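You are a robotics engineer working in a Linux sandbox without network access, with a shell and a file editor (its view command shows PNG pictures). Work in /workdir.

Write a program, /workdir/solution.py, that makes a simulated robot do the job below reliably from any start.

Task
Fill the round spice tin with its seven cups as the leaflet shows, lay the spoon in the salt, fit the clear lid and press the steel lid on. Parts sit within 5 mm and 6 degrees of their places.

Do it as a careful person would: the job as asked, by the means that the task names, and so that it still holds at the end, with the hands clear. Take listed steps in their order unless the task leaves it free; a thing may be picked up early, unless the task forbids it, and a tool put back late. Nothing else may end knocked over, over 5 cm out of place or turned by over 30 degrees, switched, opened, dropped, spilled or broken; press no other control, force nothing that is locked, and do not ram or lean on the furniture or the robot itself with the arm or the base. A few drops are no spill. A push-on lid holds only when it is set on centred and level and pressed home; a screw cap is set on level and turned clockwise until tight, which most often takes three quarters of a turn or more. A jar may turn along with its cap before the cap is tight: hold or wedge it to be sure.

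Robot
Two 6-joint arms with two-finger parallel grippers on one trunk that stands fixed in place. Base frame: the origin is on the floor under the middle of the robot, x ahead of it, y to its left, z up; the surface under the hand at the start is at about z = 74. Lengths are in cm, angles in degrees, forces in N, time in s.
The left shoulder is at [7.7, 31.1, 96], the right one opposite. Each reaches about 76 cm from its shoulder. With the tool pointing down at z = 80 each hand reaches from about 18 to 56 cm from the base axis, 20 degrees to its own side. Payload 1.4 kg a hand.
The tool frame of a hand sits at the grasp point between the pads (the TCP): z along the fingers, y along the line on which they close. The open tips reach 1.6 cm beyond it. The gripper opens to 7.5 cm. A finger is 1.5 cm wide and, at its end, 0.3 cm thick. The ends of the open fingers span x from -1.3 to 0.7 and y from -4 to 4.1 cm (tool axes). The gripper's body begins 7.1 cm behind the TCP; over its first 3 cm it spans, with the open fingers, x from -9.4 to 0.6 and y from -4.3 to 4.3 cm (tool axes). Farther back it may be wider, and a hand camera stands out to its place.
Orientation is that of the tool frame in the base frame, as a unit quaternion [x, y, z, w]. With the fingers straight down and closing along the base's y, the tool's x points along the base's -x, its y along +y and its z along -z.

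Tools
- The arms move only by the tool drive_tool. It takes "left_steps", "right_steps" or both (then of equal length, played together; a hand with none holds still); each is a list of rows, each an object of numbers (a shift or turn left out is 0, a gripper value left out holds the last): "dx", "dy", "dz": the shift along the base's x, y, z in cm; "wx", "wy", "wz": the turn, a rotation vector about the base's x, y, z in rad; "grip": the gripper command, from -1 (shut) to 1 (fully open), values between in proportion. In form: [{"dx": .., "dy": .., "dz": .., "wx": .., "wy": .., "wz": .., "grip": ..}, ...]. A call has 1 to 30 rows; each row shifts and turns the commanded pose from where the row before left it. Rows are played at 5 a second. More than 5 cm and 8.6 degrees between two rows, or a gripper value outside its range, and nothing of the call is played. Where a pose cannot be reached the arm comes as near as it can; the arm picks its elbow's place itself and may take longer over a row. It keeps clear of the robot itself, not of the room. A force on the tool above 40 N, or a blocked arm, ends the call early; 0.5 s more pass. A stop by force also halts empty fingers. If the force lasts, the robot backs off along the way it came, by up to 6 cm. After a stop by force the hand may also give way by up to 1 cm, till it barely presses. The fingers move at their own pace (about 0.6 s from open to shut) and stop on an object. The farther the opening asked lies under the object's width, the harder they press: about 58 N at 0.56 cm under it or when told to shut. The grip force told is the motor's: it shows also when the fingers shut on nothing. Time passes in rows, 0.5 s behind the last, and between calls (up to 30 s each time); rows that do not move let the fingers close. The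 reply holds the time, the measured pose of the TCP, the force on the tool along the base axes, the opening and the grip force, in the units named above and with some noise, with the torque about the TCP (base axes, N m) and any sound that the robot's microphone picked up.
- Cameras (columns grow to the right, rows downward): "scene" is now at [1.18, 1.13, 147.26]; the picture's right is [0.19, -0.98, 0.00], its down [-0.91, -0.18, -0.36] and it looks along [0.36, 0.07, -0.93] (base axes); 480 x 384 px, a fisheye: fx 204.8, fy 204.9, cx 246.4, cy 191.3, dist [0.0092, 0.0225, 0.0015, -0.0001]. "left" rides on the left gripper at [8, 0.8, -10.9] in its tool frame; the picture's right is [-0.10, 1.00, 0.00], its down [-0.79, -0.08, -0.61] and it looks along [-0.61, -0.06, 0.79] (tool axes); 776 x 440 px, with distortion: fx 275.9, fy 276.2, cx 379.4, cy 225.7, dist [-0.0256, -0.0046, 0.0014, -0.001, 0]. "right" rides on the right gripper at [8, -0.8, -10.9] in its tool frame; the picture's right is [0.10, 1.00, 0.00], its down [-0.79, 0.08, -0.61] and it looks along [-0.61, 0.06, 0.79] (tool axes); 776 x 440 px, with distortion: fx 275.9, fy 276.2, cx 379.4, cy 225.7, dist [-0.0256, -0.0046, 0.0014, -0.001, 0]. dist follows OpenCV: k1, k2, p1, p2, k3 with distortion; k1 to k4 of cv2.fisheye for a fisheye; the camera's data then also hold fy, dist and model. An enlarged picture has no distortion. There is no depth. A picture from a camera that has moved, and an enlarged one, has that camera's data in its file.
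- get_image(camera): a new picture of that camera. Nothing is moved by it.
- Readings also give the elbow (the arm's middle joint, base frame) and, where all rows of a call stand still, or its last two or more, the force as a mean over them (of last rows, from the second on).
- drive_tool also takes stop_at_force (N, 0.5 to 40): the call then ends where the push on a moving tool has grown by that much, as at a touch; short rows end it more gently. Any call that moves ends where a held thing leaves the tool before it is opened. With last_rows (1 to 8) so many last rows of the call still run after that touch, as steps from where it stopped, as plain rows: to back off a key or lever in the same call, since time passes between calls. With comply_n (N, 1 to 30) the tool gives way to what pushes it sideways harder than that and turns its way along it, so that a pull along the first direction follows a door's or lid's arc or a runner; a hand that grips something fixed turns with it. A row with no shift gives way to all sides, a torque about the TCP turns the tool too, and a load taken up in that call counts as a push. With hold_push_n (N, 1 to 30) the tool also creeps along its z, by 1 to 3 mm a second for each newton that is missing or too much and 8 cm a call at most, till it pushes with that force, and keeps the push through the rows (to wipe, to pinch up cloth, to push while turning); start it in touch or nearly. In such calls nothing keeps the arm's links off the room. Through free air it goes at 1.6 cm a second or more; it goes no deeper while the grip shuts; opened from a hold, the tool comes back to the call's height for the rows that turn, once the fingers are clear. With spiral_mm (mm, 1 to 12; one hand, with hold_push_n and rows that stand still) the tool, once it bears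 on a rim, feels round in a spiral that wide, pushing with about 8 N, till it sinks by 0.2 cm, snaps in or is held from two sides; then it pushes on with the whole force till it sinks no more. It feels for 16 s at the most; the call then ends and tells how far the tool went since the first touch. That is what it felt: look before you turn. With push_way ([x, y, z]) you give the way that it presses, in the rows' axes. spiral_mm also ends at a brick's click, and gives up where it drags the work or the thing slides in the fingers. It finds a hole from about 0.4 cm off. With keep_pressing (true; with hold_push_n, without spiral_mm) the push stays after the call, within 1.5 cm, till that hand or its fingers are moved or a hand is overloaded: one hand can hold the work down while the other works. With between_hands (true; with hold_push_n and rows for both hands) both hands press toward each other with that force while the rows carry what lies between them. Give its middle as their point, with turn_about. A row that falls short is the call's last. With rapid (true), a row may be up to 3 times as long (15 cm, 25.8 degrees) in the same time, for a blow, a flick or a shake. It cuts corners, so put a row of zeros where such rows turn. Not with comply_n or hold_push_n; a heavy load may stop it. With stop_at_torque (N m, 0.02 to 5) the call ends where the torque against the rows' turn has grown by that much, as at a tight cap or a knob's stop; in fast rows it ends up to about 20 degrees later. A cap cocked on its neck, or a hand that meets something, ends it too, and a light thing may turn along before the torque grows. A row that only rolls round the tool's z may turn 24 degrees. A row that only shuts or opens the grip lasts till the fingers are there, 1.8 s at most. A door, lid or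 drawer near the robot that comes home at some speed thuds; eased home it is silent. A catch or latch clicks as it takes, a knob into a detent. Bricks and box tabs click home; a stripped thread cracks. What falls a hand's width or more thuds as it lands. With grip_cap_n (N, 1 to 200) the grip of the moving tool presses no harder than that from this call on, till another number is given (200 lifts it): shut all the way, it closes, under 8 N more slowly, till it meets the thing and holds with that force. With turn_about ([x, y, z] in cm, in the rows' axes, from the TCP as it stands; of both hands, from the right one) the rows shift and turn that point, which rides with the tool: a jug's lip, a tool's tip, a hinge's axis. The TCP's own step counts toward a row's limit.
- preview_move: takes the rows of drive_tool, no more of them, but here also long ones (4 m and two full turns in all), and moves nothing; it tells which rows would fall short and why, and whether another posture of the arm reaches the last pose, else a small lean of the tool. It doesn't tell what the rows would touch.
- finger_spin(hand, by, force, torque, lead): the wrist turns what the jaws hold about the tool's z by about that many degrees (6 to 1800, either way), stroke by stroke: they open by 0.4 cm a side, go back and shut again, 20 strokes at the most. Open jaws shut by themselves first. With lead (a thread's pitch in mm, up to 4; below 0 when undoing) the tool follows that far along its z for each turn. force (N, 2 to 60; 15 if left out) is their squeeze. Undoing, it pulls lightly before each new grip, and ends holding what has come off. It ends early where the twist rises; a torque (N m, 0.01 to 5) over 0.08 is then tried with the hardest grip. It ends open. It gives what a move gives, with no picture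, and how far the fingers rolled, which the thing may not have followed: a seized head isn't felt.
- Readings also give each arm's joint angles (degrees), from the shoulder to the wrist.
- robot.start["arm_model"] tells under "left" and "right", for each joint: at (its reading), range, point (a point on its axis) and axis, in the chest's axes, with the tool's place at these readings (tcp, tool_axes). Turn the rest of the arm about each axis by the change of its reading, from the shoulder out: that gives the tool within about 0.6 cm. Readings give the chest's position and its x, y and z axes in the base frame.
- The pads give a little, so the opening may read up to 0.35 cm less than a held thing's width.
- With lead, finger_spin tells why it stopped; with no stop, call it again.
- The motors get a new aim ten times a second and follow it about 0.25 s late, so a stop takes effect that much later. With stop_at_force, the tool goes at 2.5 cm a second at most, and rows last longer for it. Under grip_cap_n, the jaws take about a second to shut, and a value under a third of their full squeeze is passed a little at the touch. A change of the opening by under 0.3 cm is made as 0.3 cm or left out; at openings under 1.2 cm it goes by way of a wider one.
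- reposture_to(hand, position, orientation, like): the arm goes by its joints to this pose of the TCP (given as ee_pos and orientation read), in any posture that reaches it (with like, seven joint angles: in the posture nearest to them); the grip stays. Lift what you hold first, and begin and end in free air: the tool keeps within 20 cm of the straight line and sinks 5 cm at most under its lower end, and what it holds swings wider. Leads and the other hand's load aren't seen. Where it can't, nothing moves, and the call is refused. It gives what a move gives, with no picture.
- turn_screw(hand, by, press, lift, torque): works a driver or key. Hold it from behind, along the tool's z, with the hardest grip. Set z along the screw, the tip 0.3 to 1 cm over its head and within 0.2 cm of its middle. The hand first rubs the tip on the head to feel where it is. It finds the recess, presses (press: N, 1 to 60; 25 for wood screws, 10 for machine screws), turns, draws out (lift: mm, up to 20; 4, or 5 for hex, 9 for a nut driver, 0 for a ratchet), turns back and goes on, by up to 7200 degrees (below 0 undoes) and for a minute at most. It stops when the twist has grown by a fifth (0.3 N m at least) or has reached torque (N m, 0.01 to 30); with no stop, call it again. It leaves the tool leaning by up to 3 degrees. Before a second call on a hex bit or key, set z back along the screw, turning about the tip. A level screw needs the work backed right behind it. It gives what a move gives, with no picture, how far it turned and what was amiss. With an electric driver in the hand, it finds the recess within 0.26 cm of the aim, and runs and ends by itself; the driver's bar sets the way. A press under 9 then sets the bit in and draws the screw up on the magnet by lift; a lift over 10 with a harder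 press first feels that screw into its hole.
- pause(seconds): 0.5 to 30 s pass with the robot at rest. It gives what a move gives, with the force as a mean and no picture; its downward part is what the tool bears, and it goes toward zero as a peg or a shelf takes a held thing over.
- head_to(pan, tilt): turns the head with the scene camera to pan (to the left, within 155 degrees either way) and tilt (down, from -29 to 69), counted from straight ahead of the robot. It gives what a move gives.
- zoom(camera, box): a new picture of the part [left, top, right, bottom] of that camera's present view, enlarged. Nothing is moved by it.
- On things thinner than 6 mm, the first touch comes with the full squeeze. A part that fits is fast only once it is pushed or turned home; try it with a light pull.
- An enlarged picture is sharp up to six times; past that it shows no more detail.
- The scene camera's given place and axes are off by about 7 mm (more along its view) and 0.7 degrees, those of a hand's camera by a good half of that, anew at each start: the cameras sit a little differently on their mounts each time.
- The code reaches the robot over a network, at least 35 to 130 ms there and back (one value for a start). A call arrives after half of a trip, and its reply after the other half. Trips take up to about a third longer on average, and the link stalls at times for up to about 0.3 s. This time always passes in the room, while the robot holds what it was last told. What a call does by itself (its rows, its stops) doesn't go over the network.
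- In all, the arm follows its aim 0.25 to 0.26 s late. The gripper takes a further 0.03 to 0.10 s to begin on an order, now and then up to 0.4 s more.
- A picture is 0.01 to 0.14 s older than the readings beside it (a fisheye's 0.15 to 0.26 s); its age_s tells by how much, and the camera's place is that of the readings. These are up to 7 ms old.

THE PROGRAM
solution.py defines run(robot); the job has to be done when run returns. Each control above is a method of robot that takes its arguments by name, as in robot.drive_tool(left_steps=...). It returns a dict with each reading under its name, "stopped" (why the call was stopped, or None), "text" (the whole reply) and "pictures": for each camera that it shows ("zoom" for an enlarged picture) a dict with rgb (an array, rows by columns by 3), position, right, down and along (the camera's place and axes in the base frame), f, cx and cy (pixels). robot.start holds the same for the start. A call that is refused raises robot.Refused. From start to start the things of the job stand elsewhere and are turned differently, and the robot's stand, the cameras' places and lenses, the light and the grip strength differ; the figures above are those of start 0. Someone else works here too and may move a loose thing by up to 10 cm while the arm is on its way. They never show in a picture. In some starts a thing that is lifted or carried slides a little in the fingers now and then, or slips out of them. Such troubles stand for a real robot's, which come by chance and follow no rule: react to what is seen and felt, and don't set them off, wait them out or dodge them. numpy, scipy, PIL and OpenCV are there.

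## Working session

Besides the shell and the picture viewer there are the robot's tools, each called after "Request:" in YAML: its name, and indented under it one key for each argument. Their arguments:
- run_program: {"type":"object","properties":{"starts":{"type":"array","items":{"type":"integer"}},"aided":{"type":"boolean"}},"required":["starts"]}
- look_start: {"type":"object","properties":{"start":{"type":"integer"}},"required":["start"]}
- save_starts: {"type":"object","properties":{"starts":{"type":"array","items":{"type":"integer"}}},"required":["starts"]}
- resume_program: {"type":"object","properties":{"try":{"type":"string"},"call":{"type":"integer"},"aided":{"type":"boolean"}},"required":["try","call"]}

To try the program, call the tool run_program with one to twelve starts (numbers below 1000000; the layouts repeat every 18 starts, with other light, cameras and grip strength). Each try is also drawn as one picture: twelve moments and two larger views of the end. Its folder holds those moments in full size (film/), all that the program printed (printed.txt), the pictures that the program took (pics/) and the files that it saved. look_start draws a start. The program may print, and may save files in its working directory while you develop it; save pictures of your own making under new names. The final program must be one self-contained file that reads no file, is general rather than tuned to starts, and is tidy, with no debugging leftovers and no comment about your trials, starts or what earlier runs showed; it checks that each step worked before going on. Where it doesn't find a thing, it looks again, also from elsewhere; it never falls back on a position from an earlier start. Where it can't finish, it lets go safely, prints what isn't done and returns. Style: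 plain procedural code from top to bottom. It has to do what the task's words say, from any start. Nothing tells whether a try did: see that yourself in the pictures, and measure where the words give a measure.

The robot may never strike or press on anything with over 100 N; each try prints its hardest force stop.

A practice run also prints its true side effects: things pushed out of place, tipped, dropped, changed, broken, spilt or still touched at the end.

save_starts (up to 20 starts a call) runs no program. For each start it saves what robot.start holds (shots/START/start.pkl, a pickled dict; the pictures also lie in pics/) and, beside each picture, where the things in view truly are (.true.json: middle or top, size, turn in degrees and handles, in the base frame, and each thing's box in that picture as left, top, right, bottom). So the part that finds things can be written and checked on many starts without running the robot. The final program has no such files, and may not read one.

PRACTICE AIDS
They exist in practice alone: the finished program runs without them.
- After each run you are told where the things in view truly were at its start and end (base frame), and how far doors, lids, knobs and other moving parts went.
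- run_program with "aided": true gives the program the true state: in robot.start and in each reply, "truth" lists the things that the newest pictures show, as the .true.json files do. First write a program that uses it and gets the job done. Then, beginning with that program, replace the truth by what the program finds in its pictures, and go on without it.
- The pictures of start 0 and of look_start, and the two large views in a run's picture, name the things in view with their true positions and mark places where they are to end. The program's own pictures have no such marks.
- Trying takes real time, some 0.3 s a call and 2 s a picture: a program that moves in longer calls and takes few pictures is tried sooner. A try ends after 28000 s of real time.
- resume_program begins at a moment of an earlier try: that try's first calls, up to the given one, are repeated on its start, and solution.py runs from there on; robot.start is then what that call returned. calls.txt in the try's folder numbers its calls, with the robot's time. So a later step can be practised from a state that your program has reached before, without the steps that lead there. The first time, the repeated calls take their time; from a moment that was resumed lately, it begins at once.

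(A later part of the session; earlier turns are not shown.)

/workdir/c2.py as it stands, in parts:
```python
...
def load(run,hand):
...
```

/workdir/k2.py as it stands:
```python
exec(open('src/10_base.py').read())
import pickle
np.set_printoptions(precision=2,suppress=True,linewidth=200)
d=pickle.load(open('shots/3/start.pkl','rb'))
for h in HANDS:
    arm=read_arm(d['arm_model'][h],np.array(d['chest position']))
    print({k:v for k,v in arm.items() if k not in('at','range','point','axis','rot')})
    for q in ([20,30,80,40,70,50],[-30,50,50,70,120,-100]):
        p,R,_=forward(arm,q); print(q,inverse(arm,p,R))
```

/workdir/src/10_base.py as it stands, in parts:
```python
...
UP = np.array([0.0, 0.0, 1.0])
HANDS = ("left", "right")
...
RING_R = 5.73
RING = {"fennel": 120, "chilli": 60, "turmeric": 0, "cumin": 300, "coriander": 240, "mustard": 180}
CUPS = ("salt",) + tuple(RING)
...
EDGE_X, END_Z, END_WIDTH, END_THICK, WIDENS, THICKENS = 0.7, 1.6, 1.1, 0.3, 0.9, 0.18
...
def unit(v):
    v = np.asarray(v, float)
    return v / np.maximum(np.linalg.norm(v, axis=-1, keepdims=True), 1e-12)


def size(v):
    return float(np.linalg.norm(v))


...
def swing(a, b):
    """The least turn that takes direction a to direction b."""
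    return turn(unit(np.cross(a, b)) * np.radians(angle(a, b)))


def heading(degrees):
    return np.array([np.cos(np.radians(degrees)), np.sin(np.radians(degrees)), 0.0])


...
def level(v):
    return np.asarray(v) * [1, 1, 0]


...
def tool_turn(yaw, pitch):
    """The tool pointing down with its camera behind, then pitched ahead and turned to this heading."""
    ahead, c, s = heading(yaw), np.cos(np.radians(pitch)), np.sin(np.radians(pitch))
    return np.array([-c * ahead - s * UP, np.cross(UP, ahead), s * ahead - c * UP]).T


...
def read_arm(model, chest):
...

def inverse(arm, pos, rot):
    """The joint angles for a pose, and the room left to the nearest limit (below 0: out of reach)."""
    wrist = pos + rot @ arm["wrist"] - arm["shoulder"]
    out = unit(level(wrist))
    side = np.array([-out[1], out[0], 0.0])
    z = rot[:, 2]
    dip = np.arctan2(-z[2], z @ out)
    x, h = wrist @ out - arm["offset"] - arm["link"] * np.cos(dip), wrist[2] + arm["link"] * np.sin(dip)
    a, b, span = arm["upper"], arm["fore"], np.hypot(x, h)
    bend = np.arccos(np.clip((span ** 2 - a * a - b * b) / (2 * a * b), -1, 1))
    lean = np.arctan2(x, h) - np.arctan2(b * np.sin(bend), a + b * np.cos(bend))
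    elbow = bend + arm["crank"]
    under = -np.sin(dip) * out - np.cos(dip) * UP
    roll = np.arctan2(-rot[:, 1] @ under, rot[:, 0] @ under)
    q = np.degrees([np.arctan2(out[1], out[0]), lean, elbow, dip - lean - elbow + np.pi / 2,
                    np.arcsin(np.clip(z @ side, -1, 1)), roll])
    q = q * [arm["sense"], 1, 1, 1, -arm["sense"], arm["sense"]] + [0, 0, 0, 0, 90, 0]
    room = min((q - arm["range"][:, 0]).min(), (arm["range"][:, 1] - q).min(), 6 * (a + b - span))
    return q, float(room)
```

View /tmp/a.png

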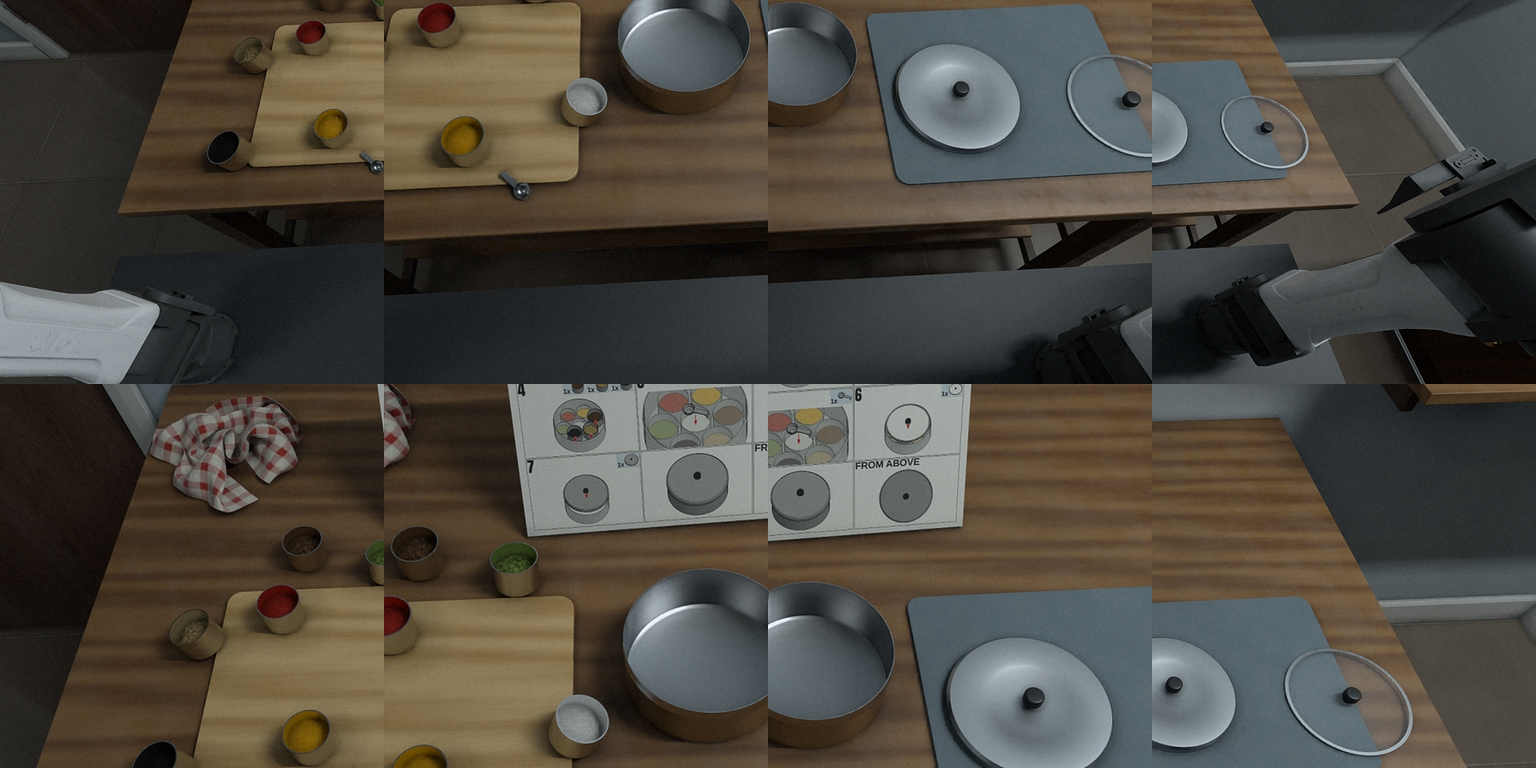

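```bash
cd /workdir && python3 - <<'EOF'
s=open('src/10_base.py').read()
i=s.index('def inverse')
s=s[:i]+'''def inverse(arm, pos, rot):
    """Joint angles for poses, and the room left to the nearest limit (below 0: out of reach)."""
    wrist = pos + rot @ arm["wrist"] - arm["shoulder"]
    out, z = unit(level(wrist)), rot[..., 2]
    dip = np.arctan2(-z[..., 2], dot(z, out))
    x = dot(wrist, out) - arm["offset"] - arm["link"] * np.cos(dip)
    h = wrist[..., 2] + arm["link"] * np.sin(dip)
    a, b, span = arm["upper"], arm["fore"], np.hypot(x, h)
    bend = np.arccos(np.clip((span ** 2 - a * a - b * b) / (2 * a * b), -1, 1))
    lean = np.arctan2(x, h) - np.arctan2(b * np.sin(bend), a + b * np.cos(bend))
    elbow = bend + arm["crank"]
    under = -np.sin(dip)[..., None] * out - np.cos(dip)[..., None] * UP
    q = np.stack([arm["sense"] * np.arctan2(out[..., 1], out[..., 0]), lean, elbow,
                  dip - lean - elbow + np.pi / 2,
                  np.pi / 2 - arm["sense"] * np.arcsin(np.clip(dot(z, np.cross(UP, out)), -1, 1)),
                  arm["sense"] * np.arctan2(-dot(rot[..., 1], under), dot(rot[..., 0], under))], -1)
    q = np.degrees(q)
    room = np.minimum(q - arm["range"][:, 0], arm["range"][:, 1] - q).min(-1)
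    return q, np.minimum(room, 6 * (a + b - span))
'''
s=s.replace('''def size(v):''','''def dot(a, b):
    return (a * b).sum(-1)


def size(v):''')
s=s.replace('''    return np.array([np.cos(np.radians(degrees)), np.sin(np.radians(degrees)), 0.0])''','''    a = np.radians(degrees)
    return np.stack([np.cos(a), np.sin(a), 0 * a], -1)''')
s=s.replace('''    return np.array([-c * ahead - s * UP, np.cross(UP, ahead), s * ahead - c * UP]).T''','''    return np.stack([-c * ahead - s * UP, np.cross(UP, ahead), s * ahead - c * UP], -1)''')
open('src/10_base.py','w').write(s)
EOF
python3 k2.py | grep -v tcp
cat > p1.py <<'EOF'
exec(open('src/10_base.py').read())
import pickle,json,time
np.set_printoptions(precision=2,suppress=True,linewidth=200)
def hand_points(gap):
    pts=[]
    for back in (0,0.4,0.8,1.2,1.8,2.4,3,3.5,4,4.6,5.5,7,8.7):
        for x in np.linspace(EDGE_X,EDGE_X-END_WIDTH-WIDENS*back,4 if back<3 else 7):
            for s in (-1,1):
                pts.append([x,s*(gap/2+min(END_THICK+THICKENS*back,0.8)),END_Z-back])
    pts+=[[x,y,z] for x in (-9.4,-6,-3,0.6) for y in (-4.3,0,4.3) for z in (-7.1,-10)]
    pts+=[[8.7+x,y,-11.8+z] for x in (-1.4,0,1.4) for y in (-2,0,2) for z in (-1.4,0,1.4)]
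    return np.array(pts)
def clearance(P,obst):
    best=np.full(P.shape[0],9.)
    for c,r0,r1,m in obst:
        d=np.hypot(P[...,0]-c[0],P[...,1]-c[1]); side=np.maximum(d-r1,r0-d); up=P[...,2]-c[2]
        dist=np.where((side>0)&(up>0),np.hypot(side,up),np.maximum(side,up))
        best=np.minimum(best,dist.min(1)-m)
    return best
YAWS=np.arange(-180,180,5.); PITCH=np.arange(0,55,5.); ES=(0.15,0.35,0.55,0.75,0.95)
def table(arms,c,n,obst,gap,depth=0.9):
    out={}; pts=hand_points(gap)
    for h in HANDS:
        for p in PITCH:
            for e in ES:
                R=swing(UP,n)@tool_turn(YAWS,p); down=np.array([np.sin(np.radians(p)),0,np.cos(np.radians(p))])
                G=np.array([EDGE_X-e,0,END_Z])-depth*down
                pos=c-R@G
                room=np.minimum(inverse(arms[h],pos,R)[1],inverse(arms[h],pos+5*UP,R)[1]+3)
                ok=room>0; s=np.full(len(YAWS),-9.); cl=s.copy()
                if ok.any():
                    cl[ok]=clearance(pos[ok,None]+pts@R[ok].transpose(0,2,1),obst)
                    s=np.minimum(cl,(room-8)/30)
                k=s.argmax(); out[h,p,e]=(s[k],YAWS[k],cl[k],room[k])
    return out
if __name__=='__main__':
  for st in range(18):
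    T={}
    for c in ['scene','right','left']:
        for t in json.load(open(f'shots/{st}/pics/000_{c}.true.json'))['things']: T[t['name']]=t
    d=pickle.load(open(f'shots/{st}/start.pkl','rb'))
    arms={h:read_arm(d['arm_model'][h],np.array(d['chest position'])) for h in HANDS}
    tin=np.array(T['round spice tin']['centre'])+[0,0,3.4]
    cups={n:np.array(T[n+' cup']['centre'])+[0,0,2] for n in CUPS}; inn=set(); line=f'{st} {tin[:2]}'
    for n in CUPS:
        tg=tin+[0,0,-2.65]+(RING_R*heading(RING[n]) if n in RING else 0)
        ob=[(tin,8.72,8.9,0.1)]+[(c,-1,2.7,0 if m in inn else 0.6) for m,c in cups.items() if m!=n]
        pl=table(arms,tg,UP,ob,6.0); ob[0]=(tin,8.72,8.9,0.8)
        pk=table(arms,cups[n],UP,ob,7.5)
        a=max(pl,key=lambda k:pl[k][0]); b=max(pk,key=lambda k:pk[k][0]); dd=max(pl,key=lambda k:min(pl[k][0],pk[k][0]))
        line+=f' | {n[:3]} pk{pk[b][0]:.1f} pl{pl[a][0]:.2f}({a[0][0]}{a[1]:.0f},{pl[a][1]:.0f}) d{min(pl[dd][0],pk[dd][0]):.2f}'
        cups[n]=tg; inn.add(n)
    print(line)
EOF
time python3 p1.py
```

```text
[20, 30, 80, 40, 70, 50] (array([20.  , 29.99, 80.01, 40.  , 70.  , 50.  ]), np.float64(48.00143705631664))
[-30, 50, 50, 70, 120, -100] (array([-29.99,  50.03,  49.96,  70.02, 120.  , -99.99]), np.float64(15.333521123544628))
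[20, 30, 80, 40, 70, 50] (array([19.99, 30.  , 80.01, 40.01, 70.  , 49.99]), np.float64(47.993689606488395))
[-30, 50, 50, 70, 120, -100] (array([ -30.01,   50.  ,   50.  ,   70.01,  120.  , -100.01]), np.float64(15.343449991150393))
0 [ 43.5 -12. ] | sal pk2.1 pl2.09(l45,-50) d1.60 | fen pk2.2 pl0.91(r0,-55) d0.82 | chi pk2.2 pl0.34(r40,45) d0.19 | tur pk2.2 pl0.34(l40,-15) d0.34 | cum pk2.1 pl0.31(r0,100) d0.27 | cor pk2.0 pl0.31(r0,40) d-0.09 | mus pk1.1 pl0.08(r15,0) d0.04
1 [ 49.1 -12.8] | sal pk2.2 pl2.11(r30,10) d1.82 | fen pk1.7 pl0.69(r10,-55) d0.19 | chi pk1.1 pl0.34(r40,45) d0.02 | tur pk1.9 pl0.34(r40,-15) d0.19 | cum pk2.2 pl0.31(r0,100) d-0.03 | cor pk2.1 pl0.31(r0,40) d-0.06 | mus pk2.2 pl0.08(r15,0) d-0.07
2 [53.5 -2. ] | sal pk2.1 pl2.16(r45,30) d1.68 | fen pk2.2 pl0.47(l20,-60) d0.21 | chi pk2.2 pl0.34(r40,45) d0.21 | tur pk1.7 pl0.34(l40,-15) d0.34 | cum pk2.1 pl0.09(l50,-80) d0.09 | cor pk1.7 pl0.20(r15,50) d-0.09 | mus pk2.2 pl0.08(l15,0) d0.08
3 [43.5 -2. ] | sal pk2.0 pl2.23(l35,-60) d1.72 | fen pk2.0 pl1.06(l10,-60) d0.99 | chi pk2.2 pl0.34(l40,45) d0.34 | tur pk1.4 pl0.34(l40,-15) d0.34 | cum pk2.2 pl0.34(l40,-75) d0.34 | cor pk1.3 pl0.31(r0,40) d0.23 | mus pk1.6 pl0.08(l15,0) d0.08
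4 [43.5 -7. ] | sal pk2.2 pl2.24(l40,-45) d1.73 | fen pk2.1 pl0.83(r35,110) d0.78 | chi pk2.3 pl0.34(r40,45) d0.27 | tur pk2.0 pl0.34(l40,-15) d0.34 | cum pk2.2 pl0.34(l40,-75) d0.34 | cor pk1.7 pl0.31(r0,40) d-0.00 | mus pk1.3 pl0.08(l15,0) d0.08
5 [ 51.3 -13.3] | sal pk2.1 pl2.14(r35,45) d2.06 | fen pk2.1 pl0.63(r35,105) d0.19 | chi pk2.0 pl0.34(r40,45) d-0.13 | tur pk2.0 pl0.34(r40,-15) d0.34 | cum pk1.2 pl0.30(r35,-70) d-0.15 | cor pk2.0 pl0.31(r0,40) d-0.06 | mus pk1.6 pl0.08(r15,0) d-0.07
6 [ 51.7 -24.2] | sal pk2.3 pl2.09(r30,-10) d1.99 | fen pk0.9 pl0.86(r10,-60) d0.42 | chi pk1.1 pl0.34(r40,45) d-0.17 | tur pk2.3 pl0.34(r40,-15) d0.34 | cum pk0.3 pl0.34(r40,-75) d-9.00 | cor pk2.2 pl0.31(r0,40) d-0.06 | mus pk2.0 pl0.08(r15,0) d-0.07
7 [ 50.5 -23.7] | sal pk2.3 pl2.04(r30,35) d1.90 | fen pk0.9 pl0.91(r10,-60) d0.19 | chi pk0.5 pl0.34(r40,45) d-0.16 | tur pk2.3 pl0.34(r40,-15) d0.34 | cum pk2.1 pl0.34(r40,-75) d0.09 | cor pk2.1 pl0.31(r0,40) d-0.06 | mus pk1.8 pl0.08(r15,0) d-0.07
8 [ 42.  -10.3] | sal pk2.2 pl2.22(l45,-45) d1.68 | fen pk2.0 pl0.92(r0,-50) d0.78 | chi pk2.2 pl0.34(r40,45) d0.23 | tur pk2.2 pl0.34(l40,-15) d0.34 | cum pk2.0 pl0.34(l40,-75) d0.34 | cor pk1.8 pl0.31(r0,40) d-0.08 | mus pk1.5 pl0.08(l15,0) d0.08
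9 [48.5 -7. ] | sal pk1.9 pl2.16(r35,5) d1.80 | fen pk2.1 pl0.83(r35,110) d-0.00 | chi pk2.2 pl0.34(r40,45) d0.19 | tur pk1.9 pl0.34(l40,-15) d0.34 | cum pk2.0 pl0.30(r0,105) d0.23 | cor pk2.1 pl0.31(r0,40) d-0.09 | mus pk1.4 pl0.08(l15,0) d0.08
10 [ 35.4 -14.4] | sal pk1.9 pl2.22(l40,-55) d1.63 | fen pk2.2 pl1.02(r0,-50) d0.83 | chi pk1.7 pl0.34(r40,45) d0.23 | tur pk2.2 pl0.34(l40,-15) d0.34 | cum pk1.8 pl0.34(l40,-75) d0.34 | cor pk1.8 pl0.31(r0,40) d-0.00 | mus pk1.3 pl0.08(l15,0) d0.08
11 [42.2 -7.8] | sal pk2.0 pl2.26(l40,-50) d1.79 | fen pk2.1 pl0.84(r5,-50) d0.18 | chi pk2.2 pl0.34(r40,45) d0.28 | tur pk1.3 pl0.34(l40,-15) d0.34 | cum pk2.0 pl0.34(l40,-75) d0.34 | cor pk2.2 pl0.31(r0,40) d0.01 | mus pk1.8 pl0.08(l15,0) d0.08
12 [ 37.9 -24.8] | sal pk2.0 pl1.57(r10,15) d1.50 | fen pk2.3 pl1.27(r0,-60) d0.78 | chi pk1.9 pl0.34(r40,45) d0.34 | tur pk1.9 pl0.34(r40,-15) d0.34 | cum pk2.2 pl0.34(r40,-75) d0.34 | cor pk1.8 pl0.31(r0,40) d-0.06 | mus pk2.3 pl0.08(r15,0) d0.08
13 [ 53.5 -12. ] | sal pk1.9 pl2.28(r35,20) d1.17 | fen pk1.3 pl0.54(r35,105) d-0.06 | chi pk2.2 pl0.34(r40,45) d-0.13 | tur pk1.9 pl0.34(r40,-15) d0.34 | cum pk1.0 pl0.12(r25,-60) d-0.23 | cor pk2.0 pl0.28(r5,40) d-0.09 | mus pk1.6 pl0.08(r15,0) d-0.07
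14 [ 48.5 -12. ] | sal pk2.2 pl2.09(r30,5) d1.83 | fen pk2.2 pl0.73(r35,110) d0.41 | chi pk1.5 pl0.34(r40,45) d0.02 | tur pk2.0 pl0.34(r40,-15) d0.34 | cum pk1.9 pl0.31(r0,100) d0.09 | cor pk1.9 pl0.31(r0,40) d-0.09 | mus pk1.5 pl0.08(r15,0) d-0.07
15 [50.5 -8.3] | sal pk2.1 pl2.23(r35,45) d1.91 | fen pk2.2 pl0.69(r35,110) d0.19 | chi pk2.3 pl0.34(r40,45) d0.19 | tur pk1.8 pl0.34(r40,-15) d0.23 | cum pk1.5 pl0.21(r5,110) d0.09 | cor pk2.0 pl0.31(r0,40) d-0.09 | mus pk1.5 pl0.08(r15,0) d-0.03
16 [43.5 -2. ] | sal pk2.0 pl2.23(l35,-60) d1.72 | fen pk2.0 pl1.07(l10,-60) d0.99 | chi pk1.9 pl0.34(l40,45) d0.34 | tur pk1.5 pl0.34(l40,-15) d0.34 | cum pk2.2 pl0.34(l40,-75) d0.34 | cor pk1.7 pl0.31(r0,40) d0.23 | mus pk2.1 pl0.08(l15,0) d0.08
17 [ 48.5 -17. ] | sal pk2.3 pl2.01(r30,-15) d1.90 | fen pk1.9 pl0.86(r10,-55) d0.63 | chi pk1.4 pl0.34(r40,45) d-0.15 | tur pk2.1 pl0.34(r40,-15) d0.34 | cum pk2.3 pl0.34(r40,-75) d0.03 | cor pk2.0 pl0.31(r0,40) d-0.06 | mus pk1.5 pl0.08(r15,0) d-0.08
real	0m30.662s
user	0m30.378s
sys	0m0.055s
```

```bash
cd /workdir && python3 -c "
import pickle,numpy as np
s,D=pickle.load(open('runs/008_start9/data.pkl','rb'))
print(s.keys())
for k in ('left','scene'): print({a:b for a,b in s['pictures'][k].items() if a!='rgb'})
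h,n,r,z,f=D['hand'][0]
print({a:b for a,b in z.items() if a!='rgb'}); print(r['text'])
"; cat c2.py
```

```text
dict_keys(['stopped', 'text', 'time', 'left_ee_pos', 'left_orientation', 'left_ft_force', 'left_torque', 'left_finger_gap', 'left_gripper_force', 'left_joint angles', 'left_elbow', 'right_ee_pos', 'right_orientation', 'right_ft_force', 'right_torque', 'right_finger_gap', 'right_gripper_force', 'right_joint angles', 'right_elbow', 'chest position', 'chest axes', 'head pan, tilt', 'truth', 'pictures', 'arm_model'])
{'position': array([ 25.71,  21.31, 108.13]), 'right': array([0.098 , 0.9952, 0.0043]), 'down': array([ 0.7884, -0.0803,  0.6099]), 'along': array([ 0.6072, -0.0563, -0.7925]), 'f': 275.9, 'cx': 379.4, 'cy': 225.7, 'fy': 276.2, 'dist': array([-0.0256, -0.0046,  0.0014, -0.001 ,  0.    ]), 'model': 'radial', 'age_s': 0.073}
{'position': array([  1.59,   2.55, 147.89]), 'right': array([ 0.3804, -0.9248,  0.    ]), 'down': array([-0.824 , -0.3389, -0.4541]), 'along': array([ 0.4199,  0.1727, -0.891 ]), 'f': 204.8, 'cx': 246.4, 'cy': 191.3, 'fy': 204.9, 'dist': array([ 0.0092,  0.0225,  0.0015, -0.0001]), 'model': 'fisheye', 'age_s': 0.227}
{'position': array([23.  , 20.86, 95.47]), 'right': array([0.5857, 0.8103, 0.0198]), 'down': array([ 0.5351, -0.4049,  0.7414]), 'along': array([ 0.6088, -0.4236, -0.6707]), 'f': 991.2, 'cx': 401.8, 'cy': 633.3, 'age_s': 0.078}
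time: 22.2
left_ee_pos: [31.09, 15.26, 86.06]
left_orientation: [0.26, 0.961, -0.022, 0.086]
left_ft_force: [0.2, 0.1, 0.3]
left_mean force: [0.26, -1.0, 1.49]
left_torque: [0.01, 0.02, 0.01]
left_finger_gap: 7.5
left_gripper_force: 0.2
left_joint angles: [30.5, 10.3, 0.0, 120.6, 38.9, 90.2, 0.2]
left_elbow: [11.81, 26.61, 122.01]
right_ee_pos: [14.08, -52.09, 96.9]
right_orientation: [0.573, 0.82, 0.002, -0.001]
right_ft_force: [1.6, -1.4, 0.2]
right_mean force: [0.76, -1.21, 0.36]
right_torque: [0.02, 0.02, 0.02]
right_finger_gap: 7.5
right_gripper_force: 0.1
right_joint angles: [-70.0, 1.8, 0.0, 105.4, 73.1, 89.9, -0.1]
right_elbow: [7.0, -32.6, 122.43]
left joints allow a turn about the tool's z of: [120.0, -120.0]
chest position: [-0.01, -0.02, 96.0]
chest axes: [[1.0, 0.0, 0.0], [0.0, 1.0, 0.0], [0.0, 0.0, 1.0]]
head pan, tilt: [-3.1, 56.0]
from lib0 import *
from vis import *
import sys
# gravity torque shapes: point masses along the chain
def torques(arm,q):
    x,R,J,P=arm.fk(q,True); A=J[3:].T
    masses=[(1,(P[1]+P[2])/2,1.3),(2,(P[2]+P[3])/2,1.0),(3,(P[3]+P[4])/2,0.45),(4,P[5],0.4),(5,x+R@[-4,0,-9],0.7)]
    return np.array([sum(A[i]@np.cross(c-P[i],[0,0,-9.81*m]) for k,c,m in masses if k>=i)/100 for i in range(6)])
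def ptdist(view,c,n,rad,q):
    d=np.c_[(q-view['c'])/view['f'],np.ones(len(q))]@view['axes']
    p=view['eye']+d*(((c-view['eye'])@n)/(d@n))[:,None]
    return project(view,c+rad*unit(p-c))
def load(run,hand):
    st,L=pickle.load(open(f'runs/{run}/fits.pkl','rb'))
    arm=Arm(st['arm_model'][hand]); D=[]
    for h,r,pic,rims in L:
        if h!=hand: continue
        rims=[f for f in rims if f['cover']>0.6 and f['rms']<0.3]
        if not rims: continue
        q=np.array(r[h+'_joint angles'])[[0,1,3,4,5,6]]
        x,R,J,P=arm.fk(q,True)
        D.append(dict(v=mkview(pic),rims=rims,q=q,x=x,R=R,A=J[3:].T,P=P,tau=torques(arm,q),r=r))
    return D
def corrected(d,dq,cam,base=np.zeros(6)):
    R=np.eye(3);t=np.zeros(3)
    for i in range(5,-1,-1):
        Q=rv(d['A'][i]*np.radians(dq[i])); R=Q@R; t=Q@(t-d['P'][i])+d['P'][i]
    Q=rv(np.radians(base[3:])); R=Q@R; t=Q@(t-d['P'][0])+d['P'][0]+base[:3]
    v=dict(d['v']); v['eye']=R@(v['eye']+d['R']@cam[:3])+t; v['axes']=v['axes']@rv(d['R']@np.radians(cam[3:])).T@R.T
    return v,R,t
def resid(d,v,rad):
    out=[]
    for f in d['rims']:
        k=np.where(f['w']>0)[0][::4]
        out.append(((ptdist(v,f['true'],UP,f['rad']+rad[int(f['rad']>3)],f['q'][k])-f['q'][k])*f['d'][k]).sum(1))
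    return np.concatenate(out)
if __name__=='__main__':
  for run in ('006_start8','006_start15'):
    for hand in ('left','right'):
        D=load(run,hand)
        for mode in ('off','off+sag','off+sag+lash','all'):
            def mk(x,d):
                dq=x[:6]+(x[14:20]*d['tau'] if 'sag' in mode or mode=='all' else 0)+(x[20:26]*np.tanh(d['tau']/0.03) if 'lash' in mode or mode=='all' else 0)
                v=corrected(d,dq,x[6:12],x[26:32] if mode=='all' else np.zeros(6))[0]
                return v
            def fun(x): return np.concatenate([resid(d,mk(x,d),x[12:14]) for d in D]+[x*0.3])
            s=least_squares(fun,np.zeros(32),loss='soft_l1',f_scale=2,max_nfev=15); x=s.x
            print(run,hand,len(D),mode,'rms px %.2f'%np.sqrt((s.fun**2).mean()),'off',x[:6],'cam',x[6:12],'rad',x[12:14])
            if mode!='off': print('      sag',x[14:20],'lash',x[20:26],'base',x[26:])
```

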